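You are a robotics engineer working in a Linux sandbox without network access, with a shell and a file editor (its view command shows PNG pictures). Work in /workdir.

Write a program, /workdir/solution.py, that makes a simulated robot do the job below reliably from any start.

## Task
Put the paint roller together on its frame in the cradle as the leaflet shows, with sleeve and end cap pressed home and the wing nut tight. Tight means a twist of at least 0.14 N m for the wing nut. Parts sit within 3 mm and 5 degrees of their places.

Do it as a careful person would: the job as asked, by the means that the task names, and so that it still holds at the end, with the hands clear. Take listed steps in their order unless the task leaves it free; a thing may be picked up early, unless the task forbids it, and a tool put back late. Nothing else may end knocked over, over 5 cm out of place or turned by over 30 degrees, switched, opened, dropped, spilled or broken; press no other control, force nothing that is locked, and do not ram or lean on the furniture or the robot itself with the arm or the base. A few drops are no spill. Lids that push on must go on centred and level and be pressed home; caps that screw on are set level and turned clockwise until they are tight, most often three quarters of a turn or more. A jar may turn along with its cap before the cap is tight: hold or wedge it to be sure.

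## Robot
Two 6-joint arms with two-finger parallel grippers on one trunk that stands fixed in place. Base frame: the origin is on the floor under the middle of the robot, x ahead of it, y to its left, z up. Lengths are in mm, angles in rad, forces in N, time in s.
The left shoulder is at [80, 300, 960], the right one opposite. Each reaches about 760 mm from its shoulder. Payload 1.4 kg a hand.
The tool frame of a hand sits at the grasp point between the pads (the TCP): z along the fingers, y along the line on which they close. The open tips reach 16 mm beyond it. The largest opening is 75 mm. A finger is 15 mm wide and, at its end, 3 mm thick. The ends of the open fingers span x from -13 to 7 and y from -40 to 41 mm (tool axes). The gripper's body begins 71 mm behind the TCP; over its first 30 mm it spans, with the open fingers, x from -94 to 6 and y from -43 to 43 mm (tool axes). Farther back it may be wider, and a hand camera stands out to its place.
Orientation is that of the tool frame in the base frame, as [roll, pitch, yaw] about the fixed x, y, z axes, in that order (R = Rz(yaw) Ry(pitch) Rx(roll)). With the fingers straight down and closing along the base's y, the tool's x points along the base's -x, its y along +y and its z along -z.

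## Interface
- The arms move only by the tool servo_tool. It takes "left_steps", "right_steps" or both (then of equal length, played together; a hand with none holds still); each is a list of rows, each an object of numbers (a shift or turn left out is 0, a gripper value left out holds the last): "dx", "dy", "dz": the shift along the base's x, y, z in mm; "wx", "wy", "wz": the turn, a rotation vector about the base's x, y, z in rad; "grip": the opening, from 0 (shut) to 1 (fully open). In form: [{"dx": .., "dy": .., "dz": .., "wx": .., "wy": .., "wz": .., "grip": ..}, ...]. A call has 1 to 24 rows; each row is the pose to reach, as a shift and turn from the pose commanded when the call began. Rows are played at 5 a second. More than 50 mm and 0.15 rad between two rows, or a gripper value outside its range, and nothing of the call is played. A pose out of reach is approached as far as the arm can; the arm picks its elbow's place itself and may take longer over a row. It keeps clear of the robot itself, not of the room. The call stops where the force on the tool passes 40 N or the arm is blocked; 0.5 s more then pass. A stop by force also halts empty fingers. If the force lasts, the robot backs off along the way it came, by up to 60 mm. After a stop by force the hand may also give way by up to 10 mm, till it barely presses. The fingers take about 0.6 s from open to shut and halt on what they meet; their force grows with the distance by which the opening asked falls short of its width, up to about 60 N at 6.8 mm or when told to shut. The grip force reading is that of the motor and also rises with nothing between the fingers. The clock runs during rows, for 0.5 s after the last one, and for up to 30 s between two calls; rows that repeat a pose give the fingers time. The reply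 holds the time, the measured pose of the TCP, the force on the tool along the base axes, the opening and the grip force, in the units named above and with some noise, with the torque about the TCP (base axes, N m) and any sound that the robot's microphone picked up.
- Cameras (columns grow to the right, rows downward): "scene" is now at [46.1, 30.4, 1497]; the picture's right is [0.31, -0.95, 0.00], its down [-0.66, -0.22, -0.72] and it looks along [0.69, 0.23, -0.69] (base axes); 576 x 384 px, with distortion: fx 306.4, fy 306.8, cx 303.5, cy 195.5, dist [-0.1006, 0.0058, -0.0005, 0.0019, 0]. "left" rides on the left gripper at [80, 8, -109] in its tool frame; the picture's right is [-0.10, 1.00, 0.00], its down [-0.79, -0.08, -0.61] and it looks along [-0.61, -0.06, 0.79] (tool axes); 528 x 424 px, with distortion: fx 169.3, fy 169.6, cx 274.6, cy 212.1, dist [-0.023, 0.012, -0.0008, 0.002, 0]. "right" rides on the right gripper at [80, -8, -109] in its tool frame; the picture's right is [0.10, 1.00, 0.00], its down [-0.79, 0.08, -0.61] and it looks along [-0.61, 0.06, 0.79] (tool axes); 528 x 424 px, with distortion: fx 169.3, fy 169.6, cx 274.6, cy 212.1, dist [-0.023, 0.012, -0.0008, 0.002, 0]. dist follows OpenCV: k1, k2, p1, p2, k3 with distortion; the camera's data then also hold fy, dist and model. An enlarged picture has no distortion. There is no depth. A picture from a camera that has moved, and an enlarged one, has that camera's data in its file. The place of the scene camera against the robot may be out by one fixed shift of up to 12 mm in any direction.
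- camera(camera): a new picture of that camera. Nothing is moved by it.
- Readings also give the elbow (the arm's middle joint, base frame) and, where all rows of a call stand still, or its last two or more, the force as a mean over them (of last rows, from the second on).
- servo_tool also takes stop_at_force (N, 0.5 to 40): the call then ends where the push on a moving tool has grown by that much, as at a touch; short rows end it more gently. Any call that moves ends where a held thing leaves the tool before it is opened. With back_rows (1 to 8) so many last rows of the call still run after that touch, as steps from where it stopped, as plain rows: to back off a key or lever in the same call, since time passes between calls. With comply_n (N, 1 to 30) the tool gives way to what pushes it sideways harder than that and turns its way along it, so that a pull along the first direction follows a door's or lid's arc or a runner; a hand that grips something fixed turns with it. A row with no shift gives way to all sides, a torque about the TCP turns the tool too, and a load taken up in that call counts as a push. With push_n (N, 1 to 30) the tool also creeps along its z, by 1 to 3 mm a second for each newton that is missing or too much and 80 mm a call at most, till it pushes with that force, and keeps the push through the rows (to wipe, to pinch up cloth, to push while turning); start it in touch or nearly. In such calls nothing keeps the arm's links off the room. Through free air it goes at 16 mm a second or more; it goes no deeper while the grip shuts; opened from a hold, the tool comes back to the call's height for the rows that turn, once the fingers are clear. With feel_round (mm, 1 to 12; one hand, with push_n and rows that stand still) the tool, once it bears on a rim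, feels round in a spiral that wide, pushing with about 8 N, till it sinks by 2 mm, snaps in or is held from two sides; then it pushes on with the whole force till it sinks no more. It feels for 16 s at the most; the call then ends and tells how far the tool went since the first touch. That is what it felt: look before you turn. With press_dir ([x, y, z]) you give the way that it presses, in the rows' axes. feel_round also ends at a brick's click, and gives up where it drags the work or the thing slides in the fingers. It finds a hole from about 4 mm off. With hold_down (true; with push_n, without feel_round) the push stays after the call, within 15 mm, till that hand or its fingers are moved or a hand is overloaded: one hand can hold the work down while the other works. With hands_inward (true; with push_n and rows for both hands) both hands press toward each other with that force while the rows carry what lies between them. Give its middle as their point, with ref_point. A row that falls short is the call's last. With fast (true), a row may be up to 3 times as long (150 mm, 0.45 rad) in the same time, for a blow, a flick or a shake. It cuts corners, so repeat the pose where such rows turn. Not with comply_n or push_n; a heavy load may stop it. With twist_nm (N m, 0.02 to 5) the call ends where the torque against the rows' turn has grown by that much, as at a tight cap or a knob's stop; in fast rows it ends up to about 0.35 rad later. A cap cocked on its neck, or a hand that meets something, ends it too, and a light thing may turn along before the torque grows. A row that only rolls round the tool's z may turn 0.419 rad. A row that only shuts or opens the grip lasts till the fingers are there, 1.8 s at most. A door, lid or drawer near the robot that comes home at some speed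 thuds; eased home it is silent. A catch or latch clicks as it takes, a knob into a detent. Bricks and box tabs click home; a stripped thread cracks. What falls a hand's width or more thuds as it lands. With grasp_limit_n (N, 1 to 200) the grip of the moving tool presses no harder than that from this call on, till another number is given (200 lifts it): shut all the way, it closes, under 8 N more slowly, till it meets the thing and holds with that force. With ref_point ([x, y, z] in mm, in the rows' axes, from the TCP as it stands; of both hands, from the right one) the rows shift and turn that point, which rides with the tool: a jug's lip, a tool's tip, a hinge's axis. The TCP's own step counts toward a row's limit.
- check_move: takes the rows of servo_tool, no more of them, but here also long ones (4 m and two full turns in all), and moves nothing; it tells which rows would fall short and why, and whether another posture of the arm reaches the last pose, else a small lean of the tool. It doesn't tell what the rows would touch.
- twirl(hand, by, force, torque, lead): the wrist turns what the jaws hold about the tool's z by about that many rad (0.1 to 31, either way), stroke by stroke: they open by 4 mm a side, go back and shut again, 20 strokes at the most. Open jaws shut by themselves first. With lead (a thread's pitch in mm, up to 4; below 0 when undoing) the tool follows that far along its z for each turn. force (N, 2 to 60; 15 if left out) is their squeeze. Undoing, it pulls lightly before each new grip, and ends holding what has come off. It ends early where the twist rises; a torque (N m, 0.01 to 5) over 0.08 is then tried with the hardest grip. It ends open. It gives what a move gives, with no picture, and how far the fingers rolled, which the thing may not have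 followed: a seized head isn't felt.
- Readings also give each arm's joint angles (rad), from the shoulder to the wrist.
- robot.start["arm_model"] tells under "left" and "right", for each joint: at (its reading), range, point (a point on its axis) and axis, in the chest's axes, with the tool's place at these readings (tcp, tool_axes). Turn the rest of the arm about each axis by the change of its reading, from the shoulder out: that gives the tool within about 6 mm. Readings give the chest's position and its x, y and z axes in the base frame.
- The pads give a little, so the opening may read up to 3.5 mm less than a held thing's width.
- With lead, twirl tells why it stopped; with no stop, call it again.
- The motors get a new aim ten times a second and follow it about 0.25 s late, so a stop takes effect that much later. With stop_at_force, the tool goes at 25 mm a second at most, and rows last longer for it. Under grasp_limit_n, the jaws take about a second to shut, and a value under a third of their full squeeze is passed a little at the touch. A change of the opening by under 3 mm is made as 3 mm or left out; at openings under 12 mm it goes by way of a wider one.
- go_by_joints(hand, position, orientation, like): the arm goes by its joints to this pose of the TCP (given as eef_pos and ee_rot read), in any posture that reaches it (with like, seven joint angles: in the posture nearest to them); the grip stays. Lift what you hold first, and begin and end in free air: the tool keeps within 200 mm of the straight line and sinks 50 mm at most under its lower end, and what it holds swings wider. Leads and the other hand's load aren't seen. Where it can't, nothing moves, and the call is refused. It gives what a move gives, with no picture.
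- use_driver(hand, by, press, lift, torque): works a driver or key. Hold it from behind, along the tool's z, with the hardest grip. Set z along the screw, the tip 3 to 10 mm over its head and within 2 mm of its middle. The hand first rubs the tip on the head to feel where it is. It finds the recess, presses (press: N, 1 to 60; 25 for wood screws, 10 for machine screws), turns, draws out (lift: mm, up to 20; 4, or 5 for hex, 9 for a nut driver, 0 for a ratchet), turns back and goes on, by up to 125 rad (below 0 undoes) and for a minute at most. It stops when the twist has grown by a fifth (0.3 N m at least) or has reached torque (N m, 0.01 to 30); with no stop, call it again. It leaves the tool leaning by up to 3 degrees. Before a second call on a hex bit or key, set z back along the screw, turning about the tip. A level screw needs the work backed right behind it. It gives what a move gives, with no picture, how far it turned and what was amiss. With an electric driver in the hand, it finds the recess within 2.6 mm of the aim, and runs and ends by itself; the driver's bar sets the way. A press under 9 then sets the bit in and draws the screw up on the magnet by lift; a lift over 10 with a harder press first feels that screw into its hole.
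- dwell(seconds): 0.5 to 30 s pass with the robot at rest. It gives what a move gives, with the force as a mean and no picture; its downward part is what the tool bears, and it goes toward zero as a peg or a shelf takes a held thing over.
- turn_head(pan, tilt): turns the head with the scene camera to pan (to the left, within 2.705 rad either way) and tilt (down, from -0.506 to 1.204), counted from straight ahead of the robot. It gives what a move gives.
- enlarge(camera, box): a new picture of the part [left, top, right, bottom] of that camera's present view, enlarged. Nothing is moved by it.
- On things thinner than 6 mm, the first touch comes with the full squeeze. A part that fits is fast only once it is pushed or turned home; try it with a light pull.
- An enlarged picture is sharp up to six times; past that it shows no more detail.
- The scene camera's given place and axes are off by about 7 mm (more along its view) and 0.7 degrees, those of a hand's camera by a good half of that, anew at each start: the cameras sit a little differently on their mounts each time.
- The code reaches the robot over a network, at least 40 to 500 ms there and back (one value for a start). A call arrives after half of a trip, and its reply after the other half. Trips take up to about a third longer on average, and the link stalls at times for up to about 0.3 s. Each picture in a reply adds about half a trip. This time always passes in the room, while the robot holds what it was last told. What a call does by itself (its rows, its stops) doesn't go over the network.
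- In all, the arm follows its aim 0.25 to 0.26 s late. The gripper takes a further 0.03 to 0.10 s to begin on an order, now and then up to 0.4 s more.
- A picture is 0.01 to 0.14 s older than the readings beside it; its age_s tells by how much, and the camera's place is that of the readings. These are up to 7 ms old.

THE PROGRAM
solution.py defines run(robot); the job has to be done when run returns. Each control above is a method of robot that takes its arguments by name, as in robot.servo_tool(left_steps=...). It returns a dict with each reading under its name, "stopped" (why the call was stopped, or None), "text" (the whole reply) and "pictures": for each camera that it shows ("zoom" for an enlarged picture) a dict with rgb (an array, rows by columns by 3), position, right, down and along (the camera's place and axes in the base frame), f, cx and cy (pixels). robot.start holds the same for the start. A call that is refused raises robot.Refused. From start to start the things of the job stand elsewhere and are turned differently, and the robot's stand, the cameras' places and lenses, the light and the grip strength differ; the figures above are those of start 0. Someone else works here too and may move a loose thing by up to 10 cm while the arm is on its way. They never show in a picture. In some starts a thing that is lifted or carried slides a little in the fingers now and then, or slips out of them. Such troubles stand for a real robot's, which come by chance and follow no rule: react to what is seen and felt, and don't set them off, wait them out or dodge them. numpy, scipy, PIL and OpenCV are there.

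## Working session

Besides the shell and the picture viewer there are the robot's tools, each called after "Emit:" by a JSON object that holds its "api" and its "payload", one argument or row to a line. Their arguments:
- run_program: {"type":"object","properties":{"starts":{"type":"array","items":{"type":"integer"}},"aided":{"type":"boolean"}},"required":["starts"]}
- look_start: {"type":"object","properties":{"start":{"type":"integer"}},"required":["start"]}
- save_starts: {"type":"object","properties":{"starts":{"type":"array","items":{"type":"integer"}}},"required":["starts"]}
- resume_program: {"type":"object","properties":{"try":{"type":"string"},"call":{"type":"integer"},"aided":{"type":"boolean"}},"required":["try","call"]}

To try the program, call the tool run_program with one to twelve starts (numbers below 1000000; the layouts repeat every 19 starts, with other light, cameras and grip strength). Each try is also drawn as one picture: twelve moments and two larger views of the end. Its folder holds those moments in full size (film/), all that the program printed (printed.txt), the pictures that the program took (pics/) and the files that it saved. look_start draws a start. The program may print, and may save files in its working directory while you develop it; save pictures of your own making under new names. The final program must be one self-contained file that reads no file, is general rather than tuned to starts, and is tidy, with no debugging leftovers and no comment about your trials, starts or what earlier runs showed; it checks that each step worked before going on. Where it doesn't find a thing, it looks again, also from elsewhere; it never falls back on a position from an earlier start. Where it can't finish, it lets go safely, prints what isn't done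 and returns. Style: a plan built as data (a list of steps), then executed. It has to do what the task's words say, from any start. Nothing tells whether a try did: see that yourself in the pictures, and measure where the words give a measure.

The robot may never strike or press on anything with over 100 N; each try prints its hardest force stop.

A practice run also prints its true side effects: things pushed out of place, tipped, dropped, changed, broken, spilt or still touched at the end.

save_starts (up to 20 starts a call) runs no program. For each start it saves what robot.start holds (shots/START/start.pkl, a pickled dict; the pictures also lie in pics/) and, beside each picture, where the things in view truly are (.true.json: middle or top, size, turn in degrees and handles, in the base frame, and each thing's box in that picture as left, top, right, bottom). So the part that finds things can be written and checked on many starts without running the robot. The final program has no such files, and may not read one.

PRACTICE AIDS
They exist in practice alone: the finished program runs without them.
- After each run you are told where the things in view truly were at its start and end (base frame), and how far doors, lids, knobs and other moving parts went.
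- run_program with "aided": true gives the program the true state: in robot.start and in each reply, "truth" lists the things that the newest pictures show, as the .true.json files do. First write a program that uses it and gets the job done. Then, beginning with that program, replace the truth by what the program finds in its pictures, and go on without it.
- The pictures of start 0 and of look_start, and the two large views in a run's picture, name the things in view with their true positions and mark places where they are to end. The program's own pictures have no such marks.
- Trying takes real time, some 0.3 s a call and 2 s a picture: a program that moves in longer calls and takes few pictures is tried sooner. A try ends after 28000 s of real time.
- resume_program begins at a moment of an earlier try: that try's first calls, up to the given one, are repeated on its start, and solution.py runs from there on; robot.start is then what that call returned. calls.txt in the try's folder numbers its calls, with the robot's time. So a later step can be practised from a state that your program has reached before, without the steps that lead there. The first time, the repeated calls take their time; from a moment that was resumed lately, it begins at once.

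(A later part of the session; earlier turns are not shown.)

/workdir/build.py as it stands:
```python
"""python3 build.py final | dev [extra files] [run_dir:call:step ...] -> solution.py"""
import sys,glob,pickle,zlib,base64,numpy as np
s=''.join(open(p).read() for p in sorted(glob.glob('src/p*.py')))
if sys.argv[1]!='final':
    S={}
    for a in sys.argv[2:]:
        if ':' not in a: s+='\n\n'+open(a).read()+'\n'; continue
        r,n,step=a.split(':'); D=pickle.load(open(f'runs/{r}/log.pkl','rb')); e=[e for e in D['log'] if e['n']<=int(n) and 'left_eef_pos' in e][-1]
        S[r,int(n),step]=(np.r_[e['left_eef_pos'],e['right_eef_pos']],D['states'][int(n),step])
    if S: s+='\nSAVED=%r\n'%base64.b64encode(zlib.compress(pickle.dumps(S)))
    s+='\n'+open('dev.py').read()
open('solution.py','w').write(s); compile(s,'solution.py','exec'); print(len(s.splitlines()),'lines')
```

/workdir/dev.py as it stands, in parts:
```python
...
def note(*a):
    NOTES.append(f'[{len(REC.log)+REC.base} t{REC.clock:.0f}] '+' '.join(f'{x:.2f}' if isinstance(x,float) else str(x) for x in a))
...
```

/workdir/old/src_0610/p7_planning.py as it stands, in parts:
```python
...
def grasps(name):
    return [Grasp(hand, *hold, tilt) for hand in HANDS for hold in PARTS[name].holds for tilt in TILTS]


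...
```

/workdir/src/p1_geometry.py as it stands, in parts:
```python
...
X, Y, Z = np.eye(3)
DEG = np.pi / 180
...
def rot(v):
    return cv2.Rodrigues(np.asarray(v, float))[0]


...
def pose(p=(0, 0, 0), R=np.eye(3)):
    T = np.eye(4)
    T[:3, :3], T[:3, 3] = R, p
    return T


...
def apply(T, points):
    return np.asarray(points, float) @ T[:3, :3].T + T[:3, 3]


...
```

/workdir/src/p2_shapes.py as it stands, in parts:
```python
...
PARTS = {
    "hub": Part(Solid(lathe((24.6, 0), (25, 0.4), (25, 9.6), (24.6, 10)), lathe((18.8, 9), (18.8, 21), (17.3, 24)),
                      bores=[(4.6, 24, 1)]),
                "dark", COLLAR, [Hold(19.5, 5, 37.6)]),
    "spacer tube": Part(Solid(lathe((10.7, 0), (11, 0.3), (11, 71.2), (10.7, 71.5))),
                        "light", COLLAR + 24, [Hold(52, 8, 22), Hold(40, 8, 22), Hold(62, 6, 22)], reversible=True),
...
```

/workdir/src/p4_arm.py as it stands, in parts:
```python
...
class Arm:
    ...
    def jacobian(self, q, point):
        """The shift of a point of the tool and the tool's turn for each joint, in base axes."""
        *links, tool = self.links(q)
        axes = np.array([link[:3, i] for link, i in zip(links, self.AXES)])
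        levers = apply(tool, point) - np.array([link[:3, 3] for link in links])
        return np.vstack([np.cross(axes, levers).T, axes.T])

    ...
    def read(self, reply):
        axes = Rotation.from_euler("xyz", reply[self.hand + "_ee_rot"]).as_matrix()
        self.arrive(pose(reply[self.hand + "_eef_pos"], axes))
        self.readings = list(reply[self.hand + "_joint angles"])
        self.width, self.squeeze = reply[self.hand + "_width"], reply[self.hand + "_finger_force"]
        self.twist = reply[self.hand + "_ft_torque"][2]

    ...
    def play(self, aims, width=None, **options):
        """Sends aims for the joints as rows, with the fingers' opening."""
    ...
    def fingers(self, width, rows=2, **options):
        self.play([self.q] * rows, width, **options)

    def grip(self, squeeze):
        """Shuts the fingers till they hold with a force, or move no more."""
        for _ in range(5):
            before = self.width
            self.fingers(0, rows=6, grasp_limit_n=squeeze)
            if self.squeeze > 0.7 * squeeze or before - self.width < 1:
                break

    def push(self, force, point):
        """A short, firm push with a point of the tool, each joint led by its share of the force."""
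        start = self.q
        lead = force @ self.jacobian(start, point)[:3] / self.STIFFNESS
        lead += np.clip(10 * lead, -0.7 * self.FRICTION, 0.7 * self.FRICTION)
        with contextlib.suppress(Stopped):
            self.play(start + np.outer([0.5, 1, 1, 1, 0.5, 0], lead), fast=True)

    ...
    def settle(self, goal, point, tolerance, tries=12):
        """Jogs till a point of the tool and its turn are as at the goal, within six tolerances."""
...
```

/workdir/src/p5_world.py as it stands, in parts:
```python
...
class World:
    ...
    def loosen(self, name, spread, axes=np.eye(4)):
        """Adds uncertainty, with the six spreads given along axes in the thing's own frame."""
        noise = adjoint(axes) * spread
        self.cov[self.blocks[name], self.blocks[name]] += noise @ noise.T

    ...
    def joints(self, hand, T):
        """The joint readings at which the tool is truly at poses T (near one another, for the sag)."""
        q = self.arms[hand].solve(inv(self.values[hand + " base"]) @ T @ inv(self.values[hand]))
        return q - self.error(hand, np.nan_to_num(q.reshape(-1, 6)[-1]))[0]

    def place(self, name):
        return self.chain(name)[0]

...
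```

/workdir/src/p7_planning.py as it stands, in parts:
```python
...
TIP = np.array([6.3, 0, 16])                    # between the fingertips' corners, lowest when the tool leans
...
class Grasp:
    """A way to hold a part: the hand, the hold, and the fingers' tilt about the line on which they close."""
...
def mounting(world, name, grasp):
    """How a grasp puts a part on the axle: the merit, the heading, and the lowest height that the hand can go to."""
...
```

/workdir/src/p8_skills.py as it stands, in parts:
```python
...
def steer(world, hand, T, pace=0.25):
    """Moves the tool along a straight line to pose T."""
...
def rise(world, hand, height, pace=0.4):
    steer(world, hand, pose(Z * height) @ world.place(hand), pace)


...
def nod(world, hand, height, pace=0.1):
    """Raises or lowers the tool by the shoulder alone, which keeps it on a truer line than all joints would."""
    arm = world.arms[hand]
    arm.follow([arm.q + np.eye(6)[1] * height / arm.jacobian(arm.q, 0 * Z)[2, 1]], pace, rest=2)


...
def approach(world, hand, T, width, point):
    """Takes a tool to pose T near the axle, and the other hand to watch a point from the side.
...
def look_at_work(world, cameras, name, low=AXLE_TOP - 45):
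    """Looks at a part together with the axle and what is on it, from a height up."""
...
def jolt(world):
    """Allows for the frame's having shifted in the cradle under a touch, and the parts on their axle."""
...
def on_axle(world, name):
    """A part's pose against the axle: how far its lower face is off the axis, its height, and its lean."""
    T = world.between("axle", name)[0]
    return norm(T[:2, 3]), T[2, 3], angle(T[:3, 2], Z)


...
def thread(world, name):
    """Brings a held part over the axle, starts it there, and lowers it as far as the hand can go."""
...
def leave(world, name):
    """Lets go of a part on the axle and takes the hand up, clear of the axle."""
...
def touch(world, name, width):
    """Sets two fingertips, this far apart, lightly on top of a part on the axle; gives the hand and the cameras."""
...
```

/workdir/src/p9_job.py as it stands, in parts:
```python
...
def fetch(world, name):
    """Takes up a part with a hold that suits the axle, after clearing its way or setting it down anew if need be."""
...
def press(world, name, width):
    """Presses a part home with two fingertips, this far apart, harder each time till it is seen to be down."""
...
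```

Emit:
{"api": "resume_program", "payload": {
  "try": "024_start31",
  "call": 234
}}

```text
start 31: the program ran to its end; ended at 542 s after 123 calls; force stops 0; side effects: pr cap is still touched; picture: runs/028_start31/film.png
truly, at the start (base frame, mm): roller hub middle [543.0, 191.0, 752.0], turned 159.0 degrees; spacer tube middle [405.0, -122.0, 776.0], turned -15.0 degrees; brass bush middle [584.0, 55.0, 744.0], turned -179.0 degrees; roller sleeve middle [347.0, 230.0, 768.0], turned 1.0 degrees; roller end cap middle [379.0, 57.0, 753.0], turned -82.0 degrees; wing nut middle [358.0, 136.0, 749.0], turned 97.0 degrees; roller frame middle [510.0, -7.0, 846.0], turned -90.0 degrees; paint stirring stick middle [398.0, -590.0, 912.0], turned -93.0 degrees; paint roller leaflet middle [737.0, 64.0, 873.0], turned -83.0 degrees; desk fan speed dial middle [637.0, -492.0, 957.0], turned to 0.0 degrees (shut 0.0, open 120.0); top left paint counter drawer middle [526.0, -610.0, 779.0], slid to 0.0 (shut 0.0, open 475.0)
truly, at the end (base frame, mm): roller hub middle [511.0, 96.0, 805.0], turned 138.0 degrees; spacer tube middle [511.0, 95.0, 853.0], turned -5.0 degrees; brass bush middle [584.0, 55.0, 744.0], turned -179.0 degrees; roller sleeve middle [510.0, 95.0, 853.0], turned 158.0 degrees; roller end cap middle [492.0, 81.0, 924.0], turned -96.0 degrees; wing nut middle [358.0, 136.0, 749.0], turned 97.0 degrees; roller frame middle [511.0, -7.0, 846.0], turned -90.0 degrees; paint roller leaflet middle [737.0, 64.0, 873.0], turned -83.0 degrees
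truly, parts that move: desk fan speed dial turns from 0 (shut) to 120 (open) degrees: 0 at the start, 0 to 0 on the way, 0 at the end; top left paint counter drawer slides from 0 (shut) to 475 (open) mm: 0 at the start, 0 to 0 on the way, 0 at the end
    try: r=f(w,*a,**k)
           ~^^^^^^^^^^
  File "solution.py", line 1437, in look_at_work
    raise Trouble(f"the {name} isn't seen in the hand")
<run_path>.Trouble: the end cap isn't seen in the hand

calls 123 pics 22 clock 541.2 real 200
```

```bash
cd /workdir && for r in 027_start30 028_start31; do echo == $r; grep -E '###|STOP|TROUBLE|measure|SOUND|Error' runs/$r/notes.txt | cut -c1-140; done
```

```text
== 027_start30
[244 t357] ### threaded cap 14.90 sleeve 0.39 handz 933.68 F [4.7, -1.7, 0.6] w 44.60
[247 t360] ### down cap 11.68 sleeve 1.33 handz 930.62 F [-1.1, 0.2, 0.9] w 44.60
[250 t363] ### down cap 10.30 sleeve 0.92 handz 929.27 F [-0.9, 0.5, 0.6] w 44.60
[253 t366] ### down cap 8.94 sleeve 0.99 handz 927.87 F [-1.2, 0.6, 0.6] w 44.60
[256 t369] ### down cap 7.55 sleeve 0.86 handz 926.47 F [-2.0, 0.6, 1.2] w 44.60
[259 t372] ### down cap 5.23 sleeve 1.02 handz 924.22 F [-1.0, 1.1, 1.2] w 44.60
[263 t376] ### left cap 1.30 sleeve 1.07 handz 963.42 F [0.1, 0.5, -1.2] w 60.40
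[275 t388]     measure = 0.37
[278 t390]     measure = 0.44
[283 t394] ### before cap -0.04 sleeve -0.11 handz 956.01 F [1.3, 0.4, -0.9] w 64.40
[296 t406] ### gripped cap 0.38 sleeve 0.52 handz 922.41 F [0.1, 0.7, 0.1] w 44.20
[299 t408] ### pull 4 cap 5.50 sleeve 0.35 handz 927.44 F [-1.4, -0.1, -2.0] w 44.20
[303 t411] ### away cap 0.37 sleeve 0.33 handz 975.18 F [-1.2, -0.1, -0.5] w 62.40
== 028_start31
[357 t541] TROUBLE the end cap isn't seen in the hand
```

```bash
cd /workdir && tail -22 runs/027_start30/notes.txt | cut -c1-140; python3 show.py 'runs/027_start30' '262,263,295,296,298,299' v/m1.png 3 0.9; cat runs/028_start31/notes.txt | cut -c1-120 | head -24
```

```text
[256 t369]    at [  0.04   0.09 156.15] lean [ 1.95 -0.47] w 44.60
[256 t369] ### down cap 7.55 sleeve 0.86 handz 926.47 F [-2.0, 0.6, 1.2] w 44.60
[259 t372]    at [  0.05   0.07 153.83] lean [ 2.28 -0.51] w 44.60
[259 t372] ### down cap 5.23 sleeve 1.02 handz 924.22 F [-1.0, 1.1, 1.2] w 44.60
[259 t372] > leave (end cap)
[263 t376]    at [ -0.23   0.17 149.9 ] lean [-0.23  0.41] w 60.40
[263 t376] ### left cap 1.30 sleeve 1.07 handz 963.42 F [0.1, 0.5, -1.2] w 60.40
[263 t376] > press (end cap,24)
[268 t381]    at [ -0.21   0.18 149.91] lean [-0.25  0.37] w 24.40
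[271 t384]    at [ -0.2    0.21 149.92] lean [-0.2   0.32] w 24.40
[275 t388]     measure = 0.37
[278 t390]     measure = 0.44
[283 t394]    at [  0.46  -0.14 148.56] lean [-0.03 -0.18] w 64.40
[283 t394] ### before cap -0.04 sleeve -0.11 handz 956.01 F [1.3, 0.4, -0.9] w 64.40
[286 t396]    at [  0.47  -0.2  148.82] lean [-0.02 -0.1 ] w 64.40
[291 t401]    at [  0.48  -0.22 148.83] lean [-0.01 -0.09] w 64.40
[296 t406]    at [ -0.12  -0.28 148.98] lean [-0.16 -0.17] w 44.20
[296 t406] ### gripped cap 0.38 sleeve 0.52 handz 922.41 F [0.1, 0.7, 0.1] w 44.20
[299 t408]    at [  0.97  -0.13 154.1 ] lean [-0.87 -0.43] w 44.20
[299 t408] ### pull 4 cap 5.50 sleeve 0.35 handz 927.44 F [-1.4, -0.1, -2.0] w 44.20
[303 t411]    at [  0.46   0.06 148.97] lean [-0.18  0.13] w 62.40
[303 t411] ### away cap 0.37 sleeve 0.33 handz 975.18 F [-1.2, -0.1, -0.5] w 62.40
[234 t0] > thread (end cap)
[239 t394]    at [ -4.17   4.08 226.11] lean [0.93 0.39] w 44.80
[242 t398]    at [ -0.08   0.79 191.94] lean [-0.13  0.04] w 44.80
[256 t414]    at [  1.15  -1.84 198.88] lean [-1.1   0.09] w 44.80
[270 t432]    at [  0.47   0.79 200.16] lean [0.39 0.52] w 44.80
[284 t448]    at [  0.35  -0.17 199.65] lean [0.75 0.15] w 44.80
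[298 t466]    at [  1.58   0.88 199.53] lean [0.43 0.53] w 44.80
[312 t483]    at [ -0.9    0.34 198.93] lean [0.86 1.03] w 44.80
[326 t500]    at [  1.    -0.1  199.06] lean [0.47 0.94] w 44.80
[341 t520]    at [  0.17   1.09 191.82] lean [1.8  1.82] w 44.80
[344 t522]    at [  1.51   1.45 198.07] lean [1.39 1.39] w 44.80
[357 t541]   unseen end cap right
[357 t541]   unseen end cap right
[357 t541] TROUBLE the end cap isn't seen in the hand
[357 t541] Traceback (most recent call last):
  File "solution.py", line 2010, in run
    if 'resumed' in globals(): resumed(W,*args)
                               ~~~~~~~^^^^^^^^^
  File "solution.py", line 1903, in resumed
    cams=thread(world,n); M('threaded',cams)
  File "solution.py", line 1986, in g
    try: r=f(w,*a,**k)
           ~^^^^^^^^^^
  File "solution.py", line 1570, in thread
```

View /workdir/v/m1.png

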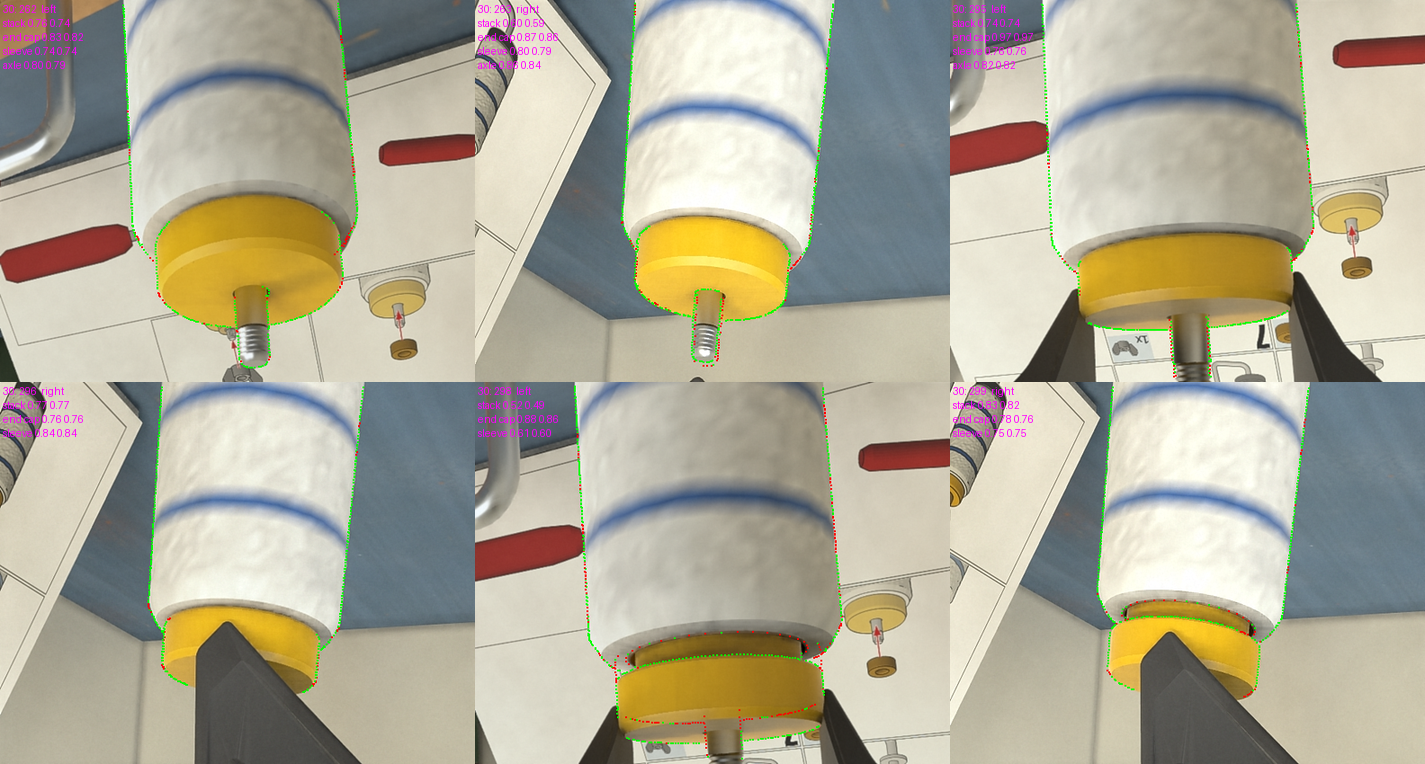

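```bash
cd /workdir && cat > x8.py <<'E'
def resumed(world,*a):
    def M(t,cams,n):
        hand=cams[0]; jolt(world)
        for m in ('end cap','sleeve','hub'):
            if world.parents[m]=='axle': world.loosen(m,[0,0,2,0,0,0])
        look_at_work(world,cams,n,50); e=[e for e in REC.log if e['name']=='servo_tool'][-1]
        note('###',t,*[f'{m} {on_axle(world,m)[1]-PARTS[m].seat:.2f}' for m in ('end cap','sleeve','hub')],'handz',world.place(hand)[2,3],'F',e[hand+'_force'],'w',world.arms[hand].width)
    def pull(n,forces=(4,8,12)):
        g=world.grasps[n]; 
        if n=='end cap': g=Grasp('left',g.hold,40*DEG)
        hand=g.hand; arm=world.arms[hand]
        _,heading,low=mounting(world,n,g)
        goal=lambda h: world.place('axle')@pose(Z*(world.values[n][2,3]+h),rot(Z*heading))@g.tool
        cams=approach(world,hand,goal(55+50*(n=='sleeve')),g.hold.opening,apply(world.place('axle'),Z*150))
        M('before',cams,n); steer(world,hand,goal(8))
        for _ in range(2):
            look_at_work(world,cams,n); arm.settle(world.joints(hand,goal(2)),11*Z,[1,1,1,.02,.02,.05],tries=4)
        arm.grip(25); M('gripped',cams,n); z0=world.place(hand)[2,3]
        for f in forces:
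            start=arm.q; lead=f*Z@arm.jacobian(start,11*Z)[:3]/arm.STIFFNESS; lead+=np.clip(10*lead,-.7*arm.FRICTION,.7*arm.FRICTION)
            try: arm.play(start+np.outer([.5,1,1],lead),fast=True)
            except Stopped: pass
            M(f'pull {n} {f}',cams,n)
            if world.place(hand)[2,3]-z0>4: break
            arm.play([start]*2)
        arm.fingers(g.hold.opening,rows=3); rise(world,hand,55+50*(n=='sleeve')); M('away',cams,n)
    if world.parents['end cap']=='axle':
        pull('end cap')
        try: press(world,'end cap',24)
        except Trouble: pass
        pull('end cap')
    else:
        pull('sleeve',(4,))
        hand,cams=touch(world,'sleeve',42); M('touch',cams,'sleeve')
        for f in (22,30): world.arms[hand].push(-f*Z,TIP); M('pushed',cams,'sleeve')
        rise(world,hand,70)
        n='end cap'; fetch(world,n); PARTS[n].snug=24
        cams=thread(world,n); M('threaded',cams,n); hand=cams[0]
        for h in (-10,-10,-10,-10,-10): nod(world,hand,h,0.05); M('down',cams,n)
        PARTS[n].snug=on_axle(world,n)[1]-PARTS[n].seat
        leave(world,n); M('left',cams,n)
        try: press(world,n,24)
        except Trouble: pass
        pull(n)
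E
grep -h '> mount (end' runs/024_start30/notes.txt
```

```text
[200 t299] > mount (end cap)
```

```bash
cd /workdir && python3 build.py dev x8.py 024_start30:200:mount 024_start31:267:press
```

```text
2031 lines
```

Emit:
{"api": "resume_program", "payload": {
  "try": "024_start31",
  "call": 267
}}

```text
start 31: the program ran to its end; ended at 542 s after 97 calls; force stops 0; side effects: none; picture: runs/029_start31/film.png
truly, at the start (base frame, mm): roller hub middle [543.0, 191.0, 752.0], turned 159.0 degrees; spacer tube middle [405.0, -122.0, 776.0], turned -15.0 degrees; brass bush middle [584.0, 55.0, 744.0], turned -179.0 degrees; roller sleeve middle [347.0, 230.0, 768.0], turned 1.0 degrees; roller end cap middle [379.0, 57.0, 753.0], turned -82.0 degrees; wing nut middle [358.0, 136.0, 749.0], turned 97.0 degrees; roller frame middle [510.0, -7.0, 846.0], turned -90.0 degrees; paint stirring stick middle [398.0, -590.0, 912.0], turned -93.0 degrees; paint roller leaflet middle [737.0, 64.0, 873.0], turned -83.0 degrees; desk fan speed dial middle [637.0, -492.0, 957.0], turned to 0.0 degrees (shut 0.0, open 120.0); top left paint counter drawer middle [526.0, -610.0, 779.0], slid to 0.0 (shut 0.0, open 475.0)
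truly, at the end (base frame, mm): roller hub middle [510.0, 94.0, 805.0], turned 138.0 degrees; brass bush middle [584.0, 55.0, 744.0], turned -179.0 degrees; roller sleeve middle [510.0, 94.0, 853.0], turned 158.0 degrees; roller end cap middle [510.0, 94.0, 903.0], turned -90.0 degrees; wing nut middle [358.0, 136.0, 749.0], turned 97.0 degrees; roller frame middle [510.0, -7.0, 846.0], turned -90.0 degrees; paint roller leaflet middle [737.0, 64.0, 873.0], turned -83.0 degrees
truly, parts that move: desk fan speed dial turns from 0 (shut) to 120 (open) degrees: 0 at the start, 0 to 0 on the way, 0 at the end; top left paint counter drawer slides from 0 (shut) to 475 (open) mm: 0 at the start, 0 to 0 on the way, 0 at the end
calls 97 pics 49 clock 541.1 real 162
```

Emit:
{"api": "resume_program", "payload": {
  "try": "024_start30",
  "call": 200
}}

```text
start 30: the program ran to its end; ended at 438 s after 129 calls; force stops 0; side effects: none; picture: runs/030_start30/film.png
truly, at the start (base frame, mm): roller hub middle [445.0, 103.0, 752.0], turned -52.0 degrees; spacer tube middle [577.0, 375.0, 776.0], turned -83.0 degrees; brass bush middle [524.0, 163.0, 744.0], turned 123.0 degrees; roller sleeve middle [552.0, 260.0, 768.0], turned -21.0 degrees; roller end cap middle [439.0, -41.0, 753.0], turned 114.0 degrees; wing nut middle [529.0, -67.0, 749.0], turned -1.0 degrees; paint stirring stick middle [498.0, -590.0, 912.0], turned -93.0 degrees; roller frame middle [610.0, -7.0, 846.0], turned -90.0 degrees
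truly, at the end (base frame, mm): roller hub middle [610.0, 95.0, 805.0], turned -53.0 degrees; spacer tube middle [610.0, 95.0, 853.0], turned -112.0 degrees; brass bush middle [524.0, 163.0, 744.0], turned 123.0 degrees; roller sleeve middle [610.0, 95.0, 853.0], turned 160.0 degrees; roller end cap middle [610.0, 95.0, 902.0], turned 133.0 degrees; wing nut middle [529.0, -67.0, 749.0], turned -1.0 degrees; roller frame middle [610.0, -7.0, 846.0], turned -90.0 degrees; paint roller leaflet middle [849.0, 44.0, 873.0], turned -95.0 degrees
    ~~~~^^^
  File "solution.py", line 1900, in pull
    _,heading,low=mounting(world,n,g)
    ^^^^^^^^^^^^^
TypeError: cannot unpack non-iterable NoneType object

calls 129 pics 69 clock 437.5 real 223
```

```bash
cd /workdir && for r in 029_start31 030_start30; do echo == $r; grep -E '###|STOP|TROUBLE|measure|SOUND|Error|unseen' runs/$r/notes.txt | cut -c1-150; done
```

```text
== 029_start31
[273 t440] ### before end cap 1.73 sleeve 0.08 hub -0.02 handz 976.92 F [-2.5, 1.7, -0.7] w 68.90
[286 t455] ### gripped end cap 2.01 sleeve 0.40 hub 0.62 handz 924.73 F [0.4, 1.1, 0.6] w 44.20
[289 t458] ### pull end cap 4 end cap 3.98 sleeve 0.71 hub 1.04 handz 926.58 F [-0.3, 1.6, -3.1] w 44.20
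[293 t462] ### pull end cap 8 end cap 3.98 sleeve 0.54 hub 0.70 handz 937.19 F [-4.0, 2.1, -3.9] w 44.20
[297 t466] ### away end cap 1.78 sleeve 0.10 hub 0.29 handz 993.07 F [-0.4, 0.6, -0.9] w 68.30
[318 t489]     measure = 1.20
[322 t494]     measure = 1.33
[326 t499]     measure = 1.37
[328 t504] STOP stopped in row 5 (left hand): the arm was blocked (hand on something outside); the commanded pose is now the measured one
[330 t504]     measure = 1.23
[334 t509]     measure = 1.48
[340 t515] ### before end cap 1.44 sleeve -0.29 hub -0.12 handz 972.63 F [3.3, -1.5, 0.4] w 68.00
[353 t530] ### gripped end cap 1.53 sleeve -0.19 hub 0.25 handz 924.10 F [-0.7, -0.6, 0.6] w 44.20
[356 t533] ### pull end cap 4 end cap 3.83 sleeve 2.16 hub 2.89 handz 926.45 F [-1.0, 0.7, -3.1] w 44.20
[360 t537] ### pull end cap 8 end cap 11.67 sleeve 9.44 hub 9.44 handz 934.19 F [-2.9, 2.8, -4.8] w 44.20
[364 t541] ### away end cap 11.67 sleeve 9.44 hub 9.44 handz 996.66 F [-0.2, 0.0, -1.0] w 68.00
== 030_start30
[205 t304] ### before end cap -149.74 sleeve 0.41 hub -0.09 handz 957.81 F [2.9, -0.4, -0.7] w 74.90
[216 t316] ### gripped end cap -150.29 sleeve 0.56 hub 0.02 handz 862.58 F [-0.1, -0.1, -0.4] w 55.40
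[219 t318] ### pull sleeve 4 end cap -150.04 sleeve 3.17 hub 2.67 handz 865.19 F [-1.1, 0.8, -4.1] w 55.40
[224 t323] ### away end cap -150.41 sleeve 0.21 hub -0.32 handz 959.18 F [0.2, 0.5, -2.6] w 74.90
[239 t337] ### touch end cap -149.11 sleeve 0.20 hub -0.38 handz 920.85 F [-2.6, 0.7, 2.2] w 41.90
[242 t340] ### pushed end cap -149.58 sleeve 0.04 hub 0.46 handz 920.33 F [-3.4, 0.9, -0.7] w 41.90
[243 t342] STOP stopped in row 5 (left hand): the arm was blocked (hand on something outside); the commanded pose is now the measured one
[245 t342] ### pushed end cap -148.94 sleeve -0.41 hub 0.13 handz 919.77 F [-1.1, 0.1, 2.3] w 41.90
[290 t400] ### threaded end cap 16.50 sleeve 0.44 hub 0.80 handz 936.31 F [4.4, -1.7, 0.8] w 44.20
[293 t403] ### down end cap 13.32 sleeve 0.22 hub 0.64 handz 933.00 F [-3.7, 0.5, 0.4] w 44.20
[296 t406] ### down end cap 12.73 sleeve 0.10 hub 0.54 handz 932.46 F [-0.3, 0.7, 0.9] w 44.20
[299 t409] ### down end cap 12.13 sleeve 0.01 hub 0.48 handz 931.92 F [-0.7, 0.7, 1.4] w 44.20
[302 t412] ### down end cap 11.60 sleeve -0.10 hub 0.39 handz 931.42 F [-1.1, -0.6, 1.3] w 44.20
[305 t416] ### down end cap 11.17 sleeve -0.13 hub 0.38 handz 930.97 F [0.7, 0.2, 1.2] w 44.20
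[309 t419] ### left end cap 11.17 sleeve -1.37 hub -0.61 handz 975.46 F [-3.8, 1.4, -1.3] w 60.40
[326 t435]     measure = 0.40
[329 t438]     measure = 0.35
TypeError: cannot unpack non-iterable NoneType object
```

```bash
cd /workdir && python3 - <<'E'
s=open('x8.py').read()
s=s[:s.index("    if world.parents['end cap']=='axle':")]
s=s.replace("Grasp('left',g.hold,40*DEG)","Grasp('left',g.hold,52*DEG)").replace("forces=(4,8,12)","forces=(4,6)")
s+='''    n='end cap'
    for fs in ((16,22,28,34),(34,34)):
        hand,cams=touch(world,n,24); M('touch',cams,n)
        for f in fs: world.arms[hand].push(-f*Z,TIP); M(f'pushed {f}',cams,n); nod(world,hand,-5)
        rise(world,hand,60)
        pull(n)
'''
open('x8.py','w').write(s)
E
python3 build.py dev x8.py 024_start30:241:press 024_start34:412:press
```

```text
2019 lines
```

Emit:
{"api": "resume_program", "payload": {
  "try": "024_start30",
  "call": 241
}}

```text
start 30: the program ran to its end; ended at 447 s after 106 calls; force stops 0; side effects: none; picture: runs/031_start30/film.png
truly, at the start (base frame, mm): roller hub middle [445.0, 103.0, 752.0], turned -52.0 degrees; spacer tube middle [577.0, 375.0, 776.0], turned -83.0 degrees; brass bush middle [524.0, 163.0, 744.0], turned 123.0 degrees; roller sleeve middle [552.0, 260.0, 768.0], turned -21.0 degrees; roller end cap middle [439.0, -41.0, 753.0], turned 114.0 degrees; wing nut middle [529.0, -67.0, 749.0], turned -1.0 degrees; paint stirring stick middle [498.0, -590.0, 912.0], turned -93.0 degrees; roller frame middle [610.0, -7.0, 846.0], turned -90.0 degrees
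truly, at the end (base frame, mm): roller hub middle [610.0, 95.0, 805.0], turned -53.0 degrees; brass bush middle [524.0, 163.0, 744.0], turned 123.0 degrees; roller sleeve middle [610.0, 95.0, 853.0], turned 160.0 degrees; roller end cap middle [610.0, 95.0, 902.0], turned 136.0 degrees; wing nut middle [529.0, -67.0, 749.0], turned -1.0 degrees; roller frame middle [610.0, -7.0, 846.0], turned -90.0 degrees; paint roller leaflet middle [849.0, 44.0, 873.0], turned -95.0 degrees
calls 106 pics 58 clock 446.3 real 172
```

Emit:
{"api": "resume_program", "payload": {
  "try": "024_start34",
  "call": 412
}}

```text
start 34: the program ran to its end; ended at 607 s after 36 calls; force stops 0; side effects: pr cap is still touched; picture: runs/032_start34/film.png
truly, at the start (base frame, mm): roller hub middle [504.0, 219.0, 752.0], turned -134.0 degrees; spacer tube middle [500.0, -2.0, 776.0], turned 77.0 degrees; brass bush middle [491.0, -214.0, 744.0], turned -156.0 degrees; roller sleeve middle [505.0, 100.0, 768.0], turned 154.0 degrees; roller end cap middle [484.0, -127.0, 753.0], turned 61.0 degrees; wing nut middle [515.0, -57.0, 749.0], turned -169.0 degrees; roller frame middle [610.0, -157.0, 846.0], turned -90.0 degrees
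truly, at the end (base frame, mm): roller hub middle [610.0, -54.0, 805.0], turned -160.0 degrees; spacer tube middle [611.0, -55.0, 853.0], turned 70.0 degrees; brass bush middle [491.0, -214.0, 744.0], turned -156.0 degrees; roller sleeve middle [611.0, -54.0, 853.0], turned 141.0 degrees; roller end cap middle [612.0, -54.0, 902.0], turned 64.0 degrees; wing nut middle [515.0, -57.0, 749.0], turned -169.0 degrees; roller frame middle [611.0, -157.0, 846.0], turned -90.0 degrees; paint roller leaflet middle [850.0, -60.0, 873.0], turned -85.0 degrees
    steer(world, hand, pose(Z * height) @ world.place(hand), pace)
    ~~~~~^^^^^^^^^^^^^^^^^^^^^^^^^^^^^^^^^^^^^^^^^^^^^^^^^^^^^^^^^
  File "solution.py", line 1325, in steer
    raise Trouble(f"a place is out of the {hand} arm's reach")
<run_path>.Trouble: a place is out of the right arm's reach

calls 36 pics 19 clock 606.9 real 64
```

```bash
cd /workdir && for r in 031_start30 032_start34; do echo == $r; grep -E '###|STOP|TROUBLE|measure|SOUND|Error|unseen' runs/$r/notes.txt | cut -c1-120; done
```

```text
== 031_start30
[252 t364] ### touch end cap 0.58 sleeve 0.02 hub -0.32 handz 933.43 F [-1.3, 0.4, 0.0] w 24.40
[255 t367] ### pushed 16 end cap 0.01 sleeve -0.51 hub -0.13 handz 931.23 F [-1.0, 0.7, 1.0] w 24.40
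[259 t371] ### pushed 22 end cap -0.43 sleeve -0.83 hub -0.29 handz 930.96 F [-2.4, 1.6, -0.1] w 24.40
[261 t374] STOP stopped in row 5 (left hand): the arm was blocked (hand on something outside); the commanded pose is now
[263 t374] ### pushed 28 end cap -0.21 sleeve -0.66 hub -0.15 handz 931.03 F [0.4, 0.4, 3.0] w 24.40
[265 t378] STOP stopped in row 4 (left hand): the arm was blocked (hand on something outside); the commanded pose is now
[267 t378] ### pushed 34 end cap 0.01 sleeve -0.45 hub 0.14 handz 931.37 F [-0.2, -0.9, 2.6] w 24.40
[275 t386] ### before end cap 0.31 sleeve 0.05 hub 0.74 handz 951.99 F [0.1, 0.6, -1.3] w 67.70
[286 t395] ### gripped end cap -0.17 sleeve -0.49 hub -0.01 handz 920.30 F [-0.2, 0.6, -0.2] w 44.60
[289 t397] ### pull end cap 4 end cap 1.59 sleeve -0.05 hub 0.22 handz 922.35 F [-0.8, 1.0, -1.8] w 44.60
[293 t400] ### pull end cap 6 end cap 7.24 sleeve -0.34 hub 0.27 handz 927.90 F [-4.2, 1.5, -2.9] w 44.60
[297 t404] ### away end cap 0.26 sleeve 0.09 hub 0.34 handz 983.22 F [-0.2, 0.4, -1.5] w 67.70
[311 t416] ### touch end cap 0.38 sleeve -0.20 hub 0.45 handz 935.08 F [-0.6, 0.4, 1.8] w 23.80
[312 t418] STOP stopped in row 5 (left hand): the arm was blocked (hand on something outside); the commanded pose is now
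[314 t418] ### pushed 34 end cap 0.20 sleeve -0.12 hub 0.39 handz 931.46 F [-0.9, 0.3, 2.5] w 23.80
[316 t422] STOP stopped in row 4 (left hand): the arm was blocked (hand on something outside); the commanded pose is now
[318 t422] ### pushed 34 end cap 0.31 sleeve -0.07 hub 0.56 handz 931.49 F [-2.0, 0.3, 2.3] w 23.80
[326 t430] ### before end cap 0.20 sleeve -0.13 hub 0.60 handz 951.92 F [0.4, 0.6, -1.7] w 67.70
[336 t438] ### gripped end cap 0.14 sleeve -0.21 hub 0.24 handz 920.88 F [-0.2, 0.5, 0.3] w 44.60
[339 t439] ### pull end cap 4 end cap 2.50 sleeve 0.17 hub 0.41 handz 923.27 F [-0.9, 0.2, -2.0] w 44.60
[343 t442] ### pull end cap 6 end cap 4.89 sleeve -0.29 hub 0.32 handz 925.62 F [-2.7, 1.7, -4.0] w 44.60
[347 t446] ### away end cap 0.23 sleeve -0.11 hub 0.27 handz 991.64 F [0.0, 0.7, -2.3] w 67.70
== 032_start34
[432 t588] ### touch end cap 0.27 sleeve 0.14 hub 0.46 handz 931.36 F [-3.8, -1.7, 0.6] w 25.40
[435 t591] ### pushed 16 end cap 0.38 sleeve 0.46 hub 0.56 handz 943.72 F [-4.7, -2.2, -1.0] w 25.40
[439 t596] ### pushed 22 end cap -0.27 sleeve -0.37 hub 0.05 handz 931.84 F [4.9, 2.0, 1.8] w 25.40
[441 t600] STOP stopped in row 5 (right hand): the arm was blocked (hand on something outside); the commanded pose is no
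[443 t600] ### pushed 28 end cap -0.12 sleeve -0.24 hub 0.21 handz 931.01 F [-0.1, -0.4, 1.7] w 25.40
[445 t604] STOP stopped in row 5 (right hand): the arm was blocked (hand on something outside); the commanded pose is no
[447 t604] ### pushed 34 end cap -0.21 sleeve -0.55 hub -0.00 handz 931.00 F [-3.3, -0.3, 0.9] w 25.40
```

```bash
cd /workdir && ls && wc -l src/*
```

```text
build.py
dev.py
dimfit.py
dimfit2.py
ed.py
fingerD.pkl
fingerD2.pkl
fingerfit.py
lib.py
montage.py
old
pics
runs
shots
show.py
solution.py
src
start0
t10.py
t11.py
t12.py
t13.py
t14.py
t15.py
t16.py
t17.py
t18.py
t19.py
t20.py
t5.py
t6.py
t7.pkl
t7.py
t8.py
t9.py
v
x1.py
x2.py
x3.py
x4.py
x5.py
x6.py
x7.py
x8.py
  184 src/p1_geometry.py
  138 src/p2_shapes.py
  166 src/p3_vision.py
  197 src/p4_arm.py
  210 src/p5_world.py
  142 src/p6_survey.py
  269 src/p7_planning.py
  355 src/p8_skills.py
  225 src/p9_job.py
 1886 total
```

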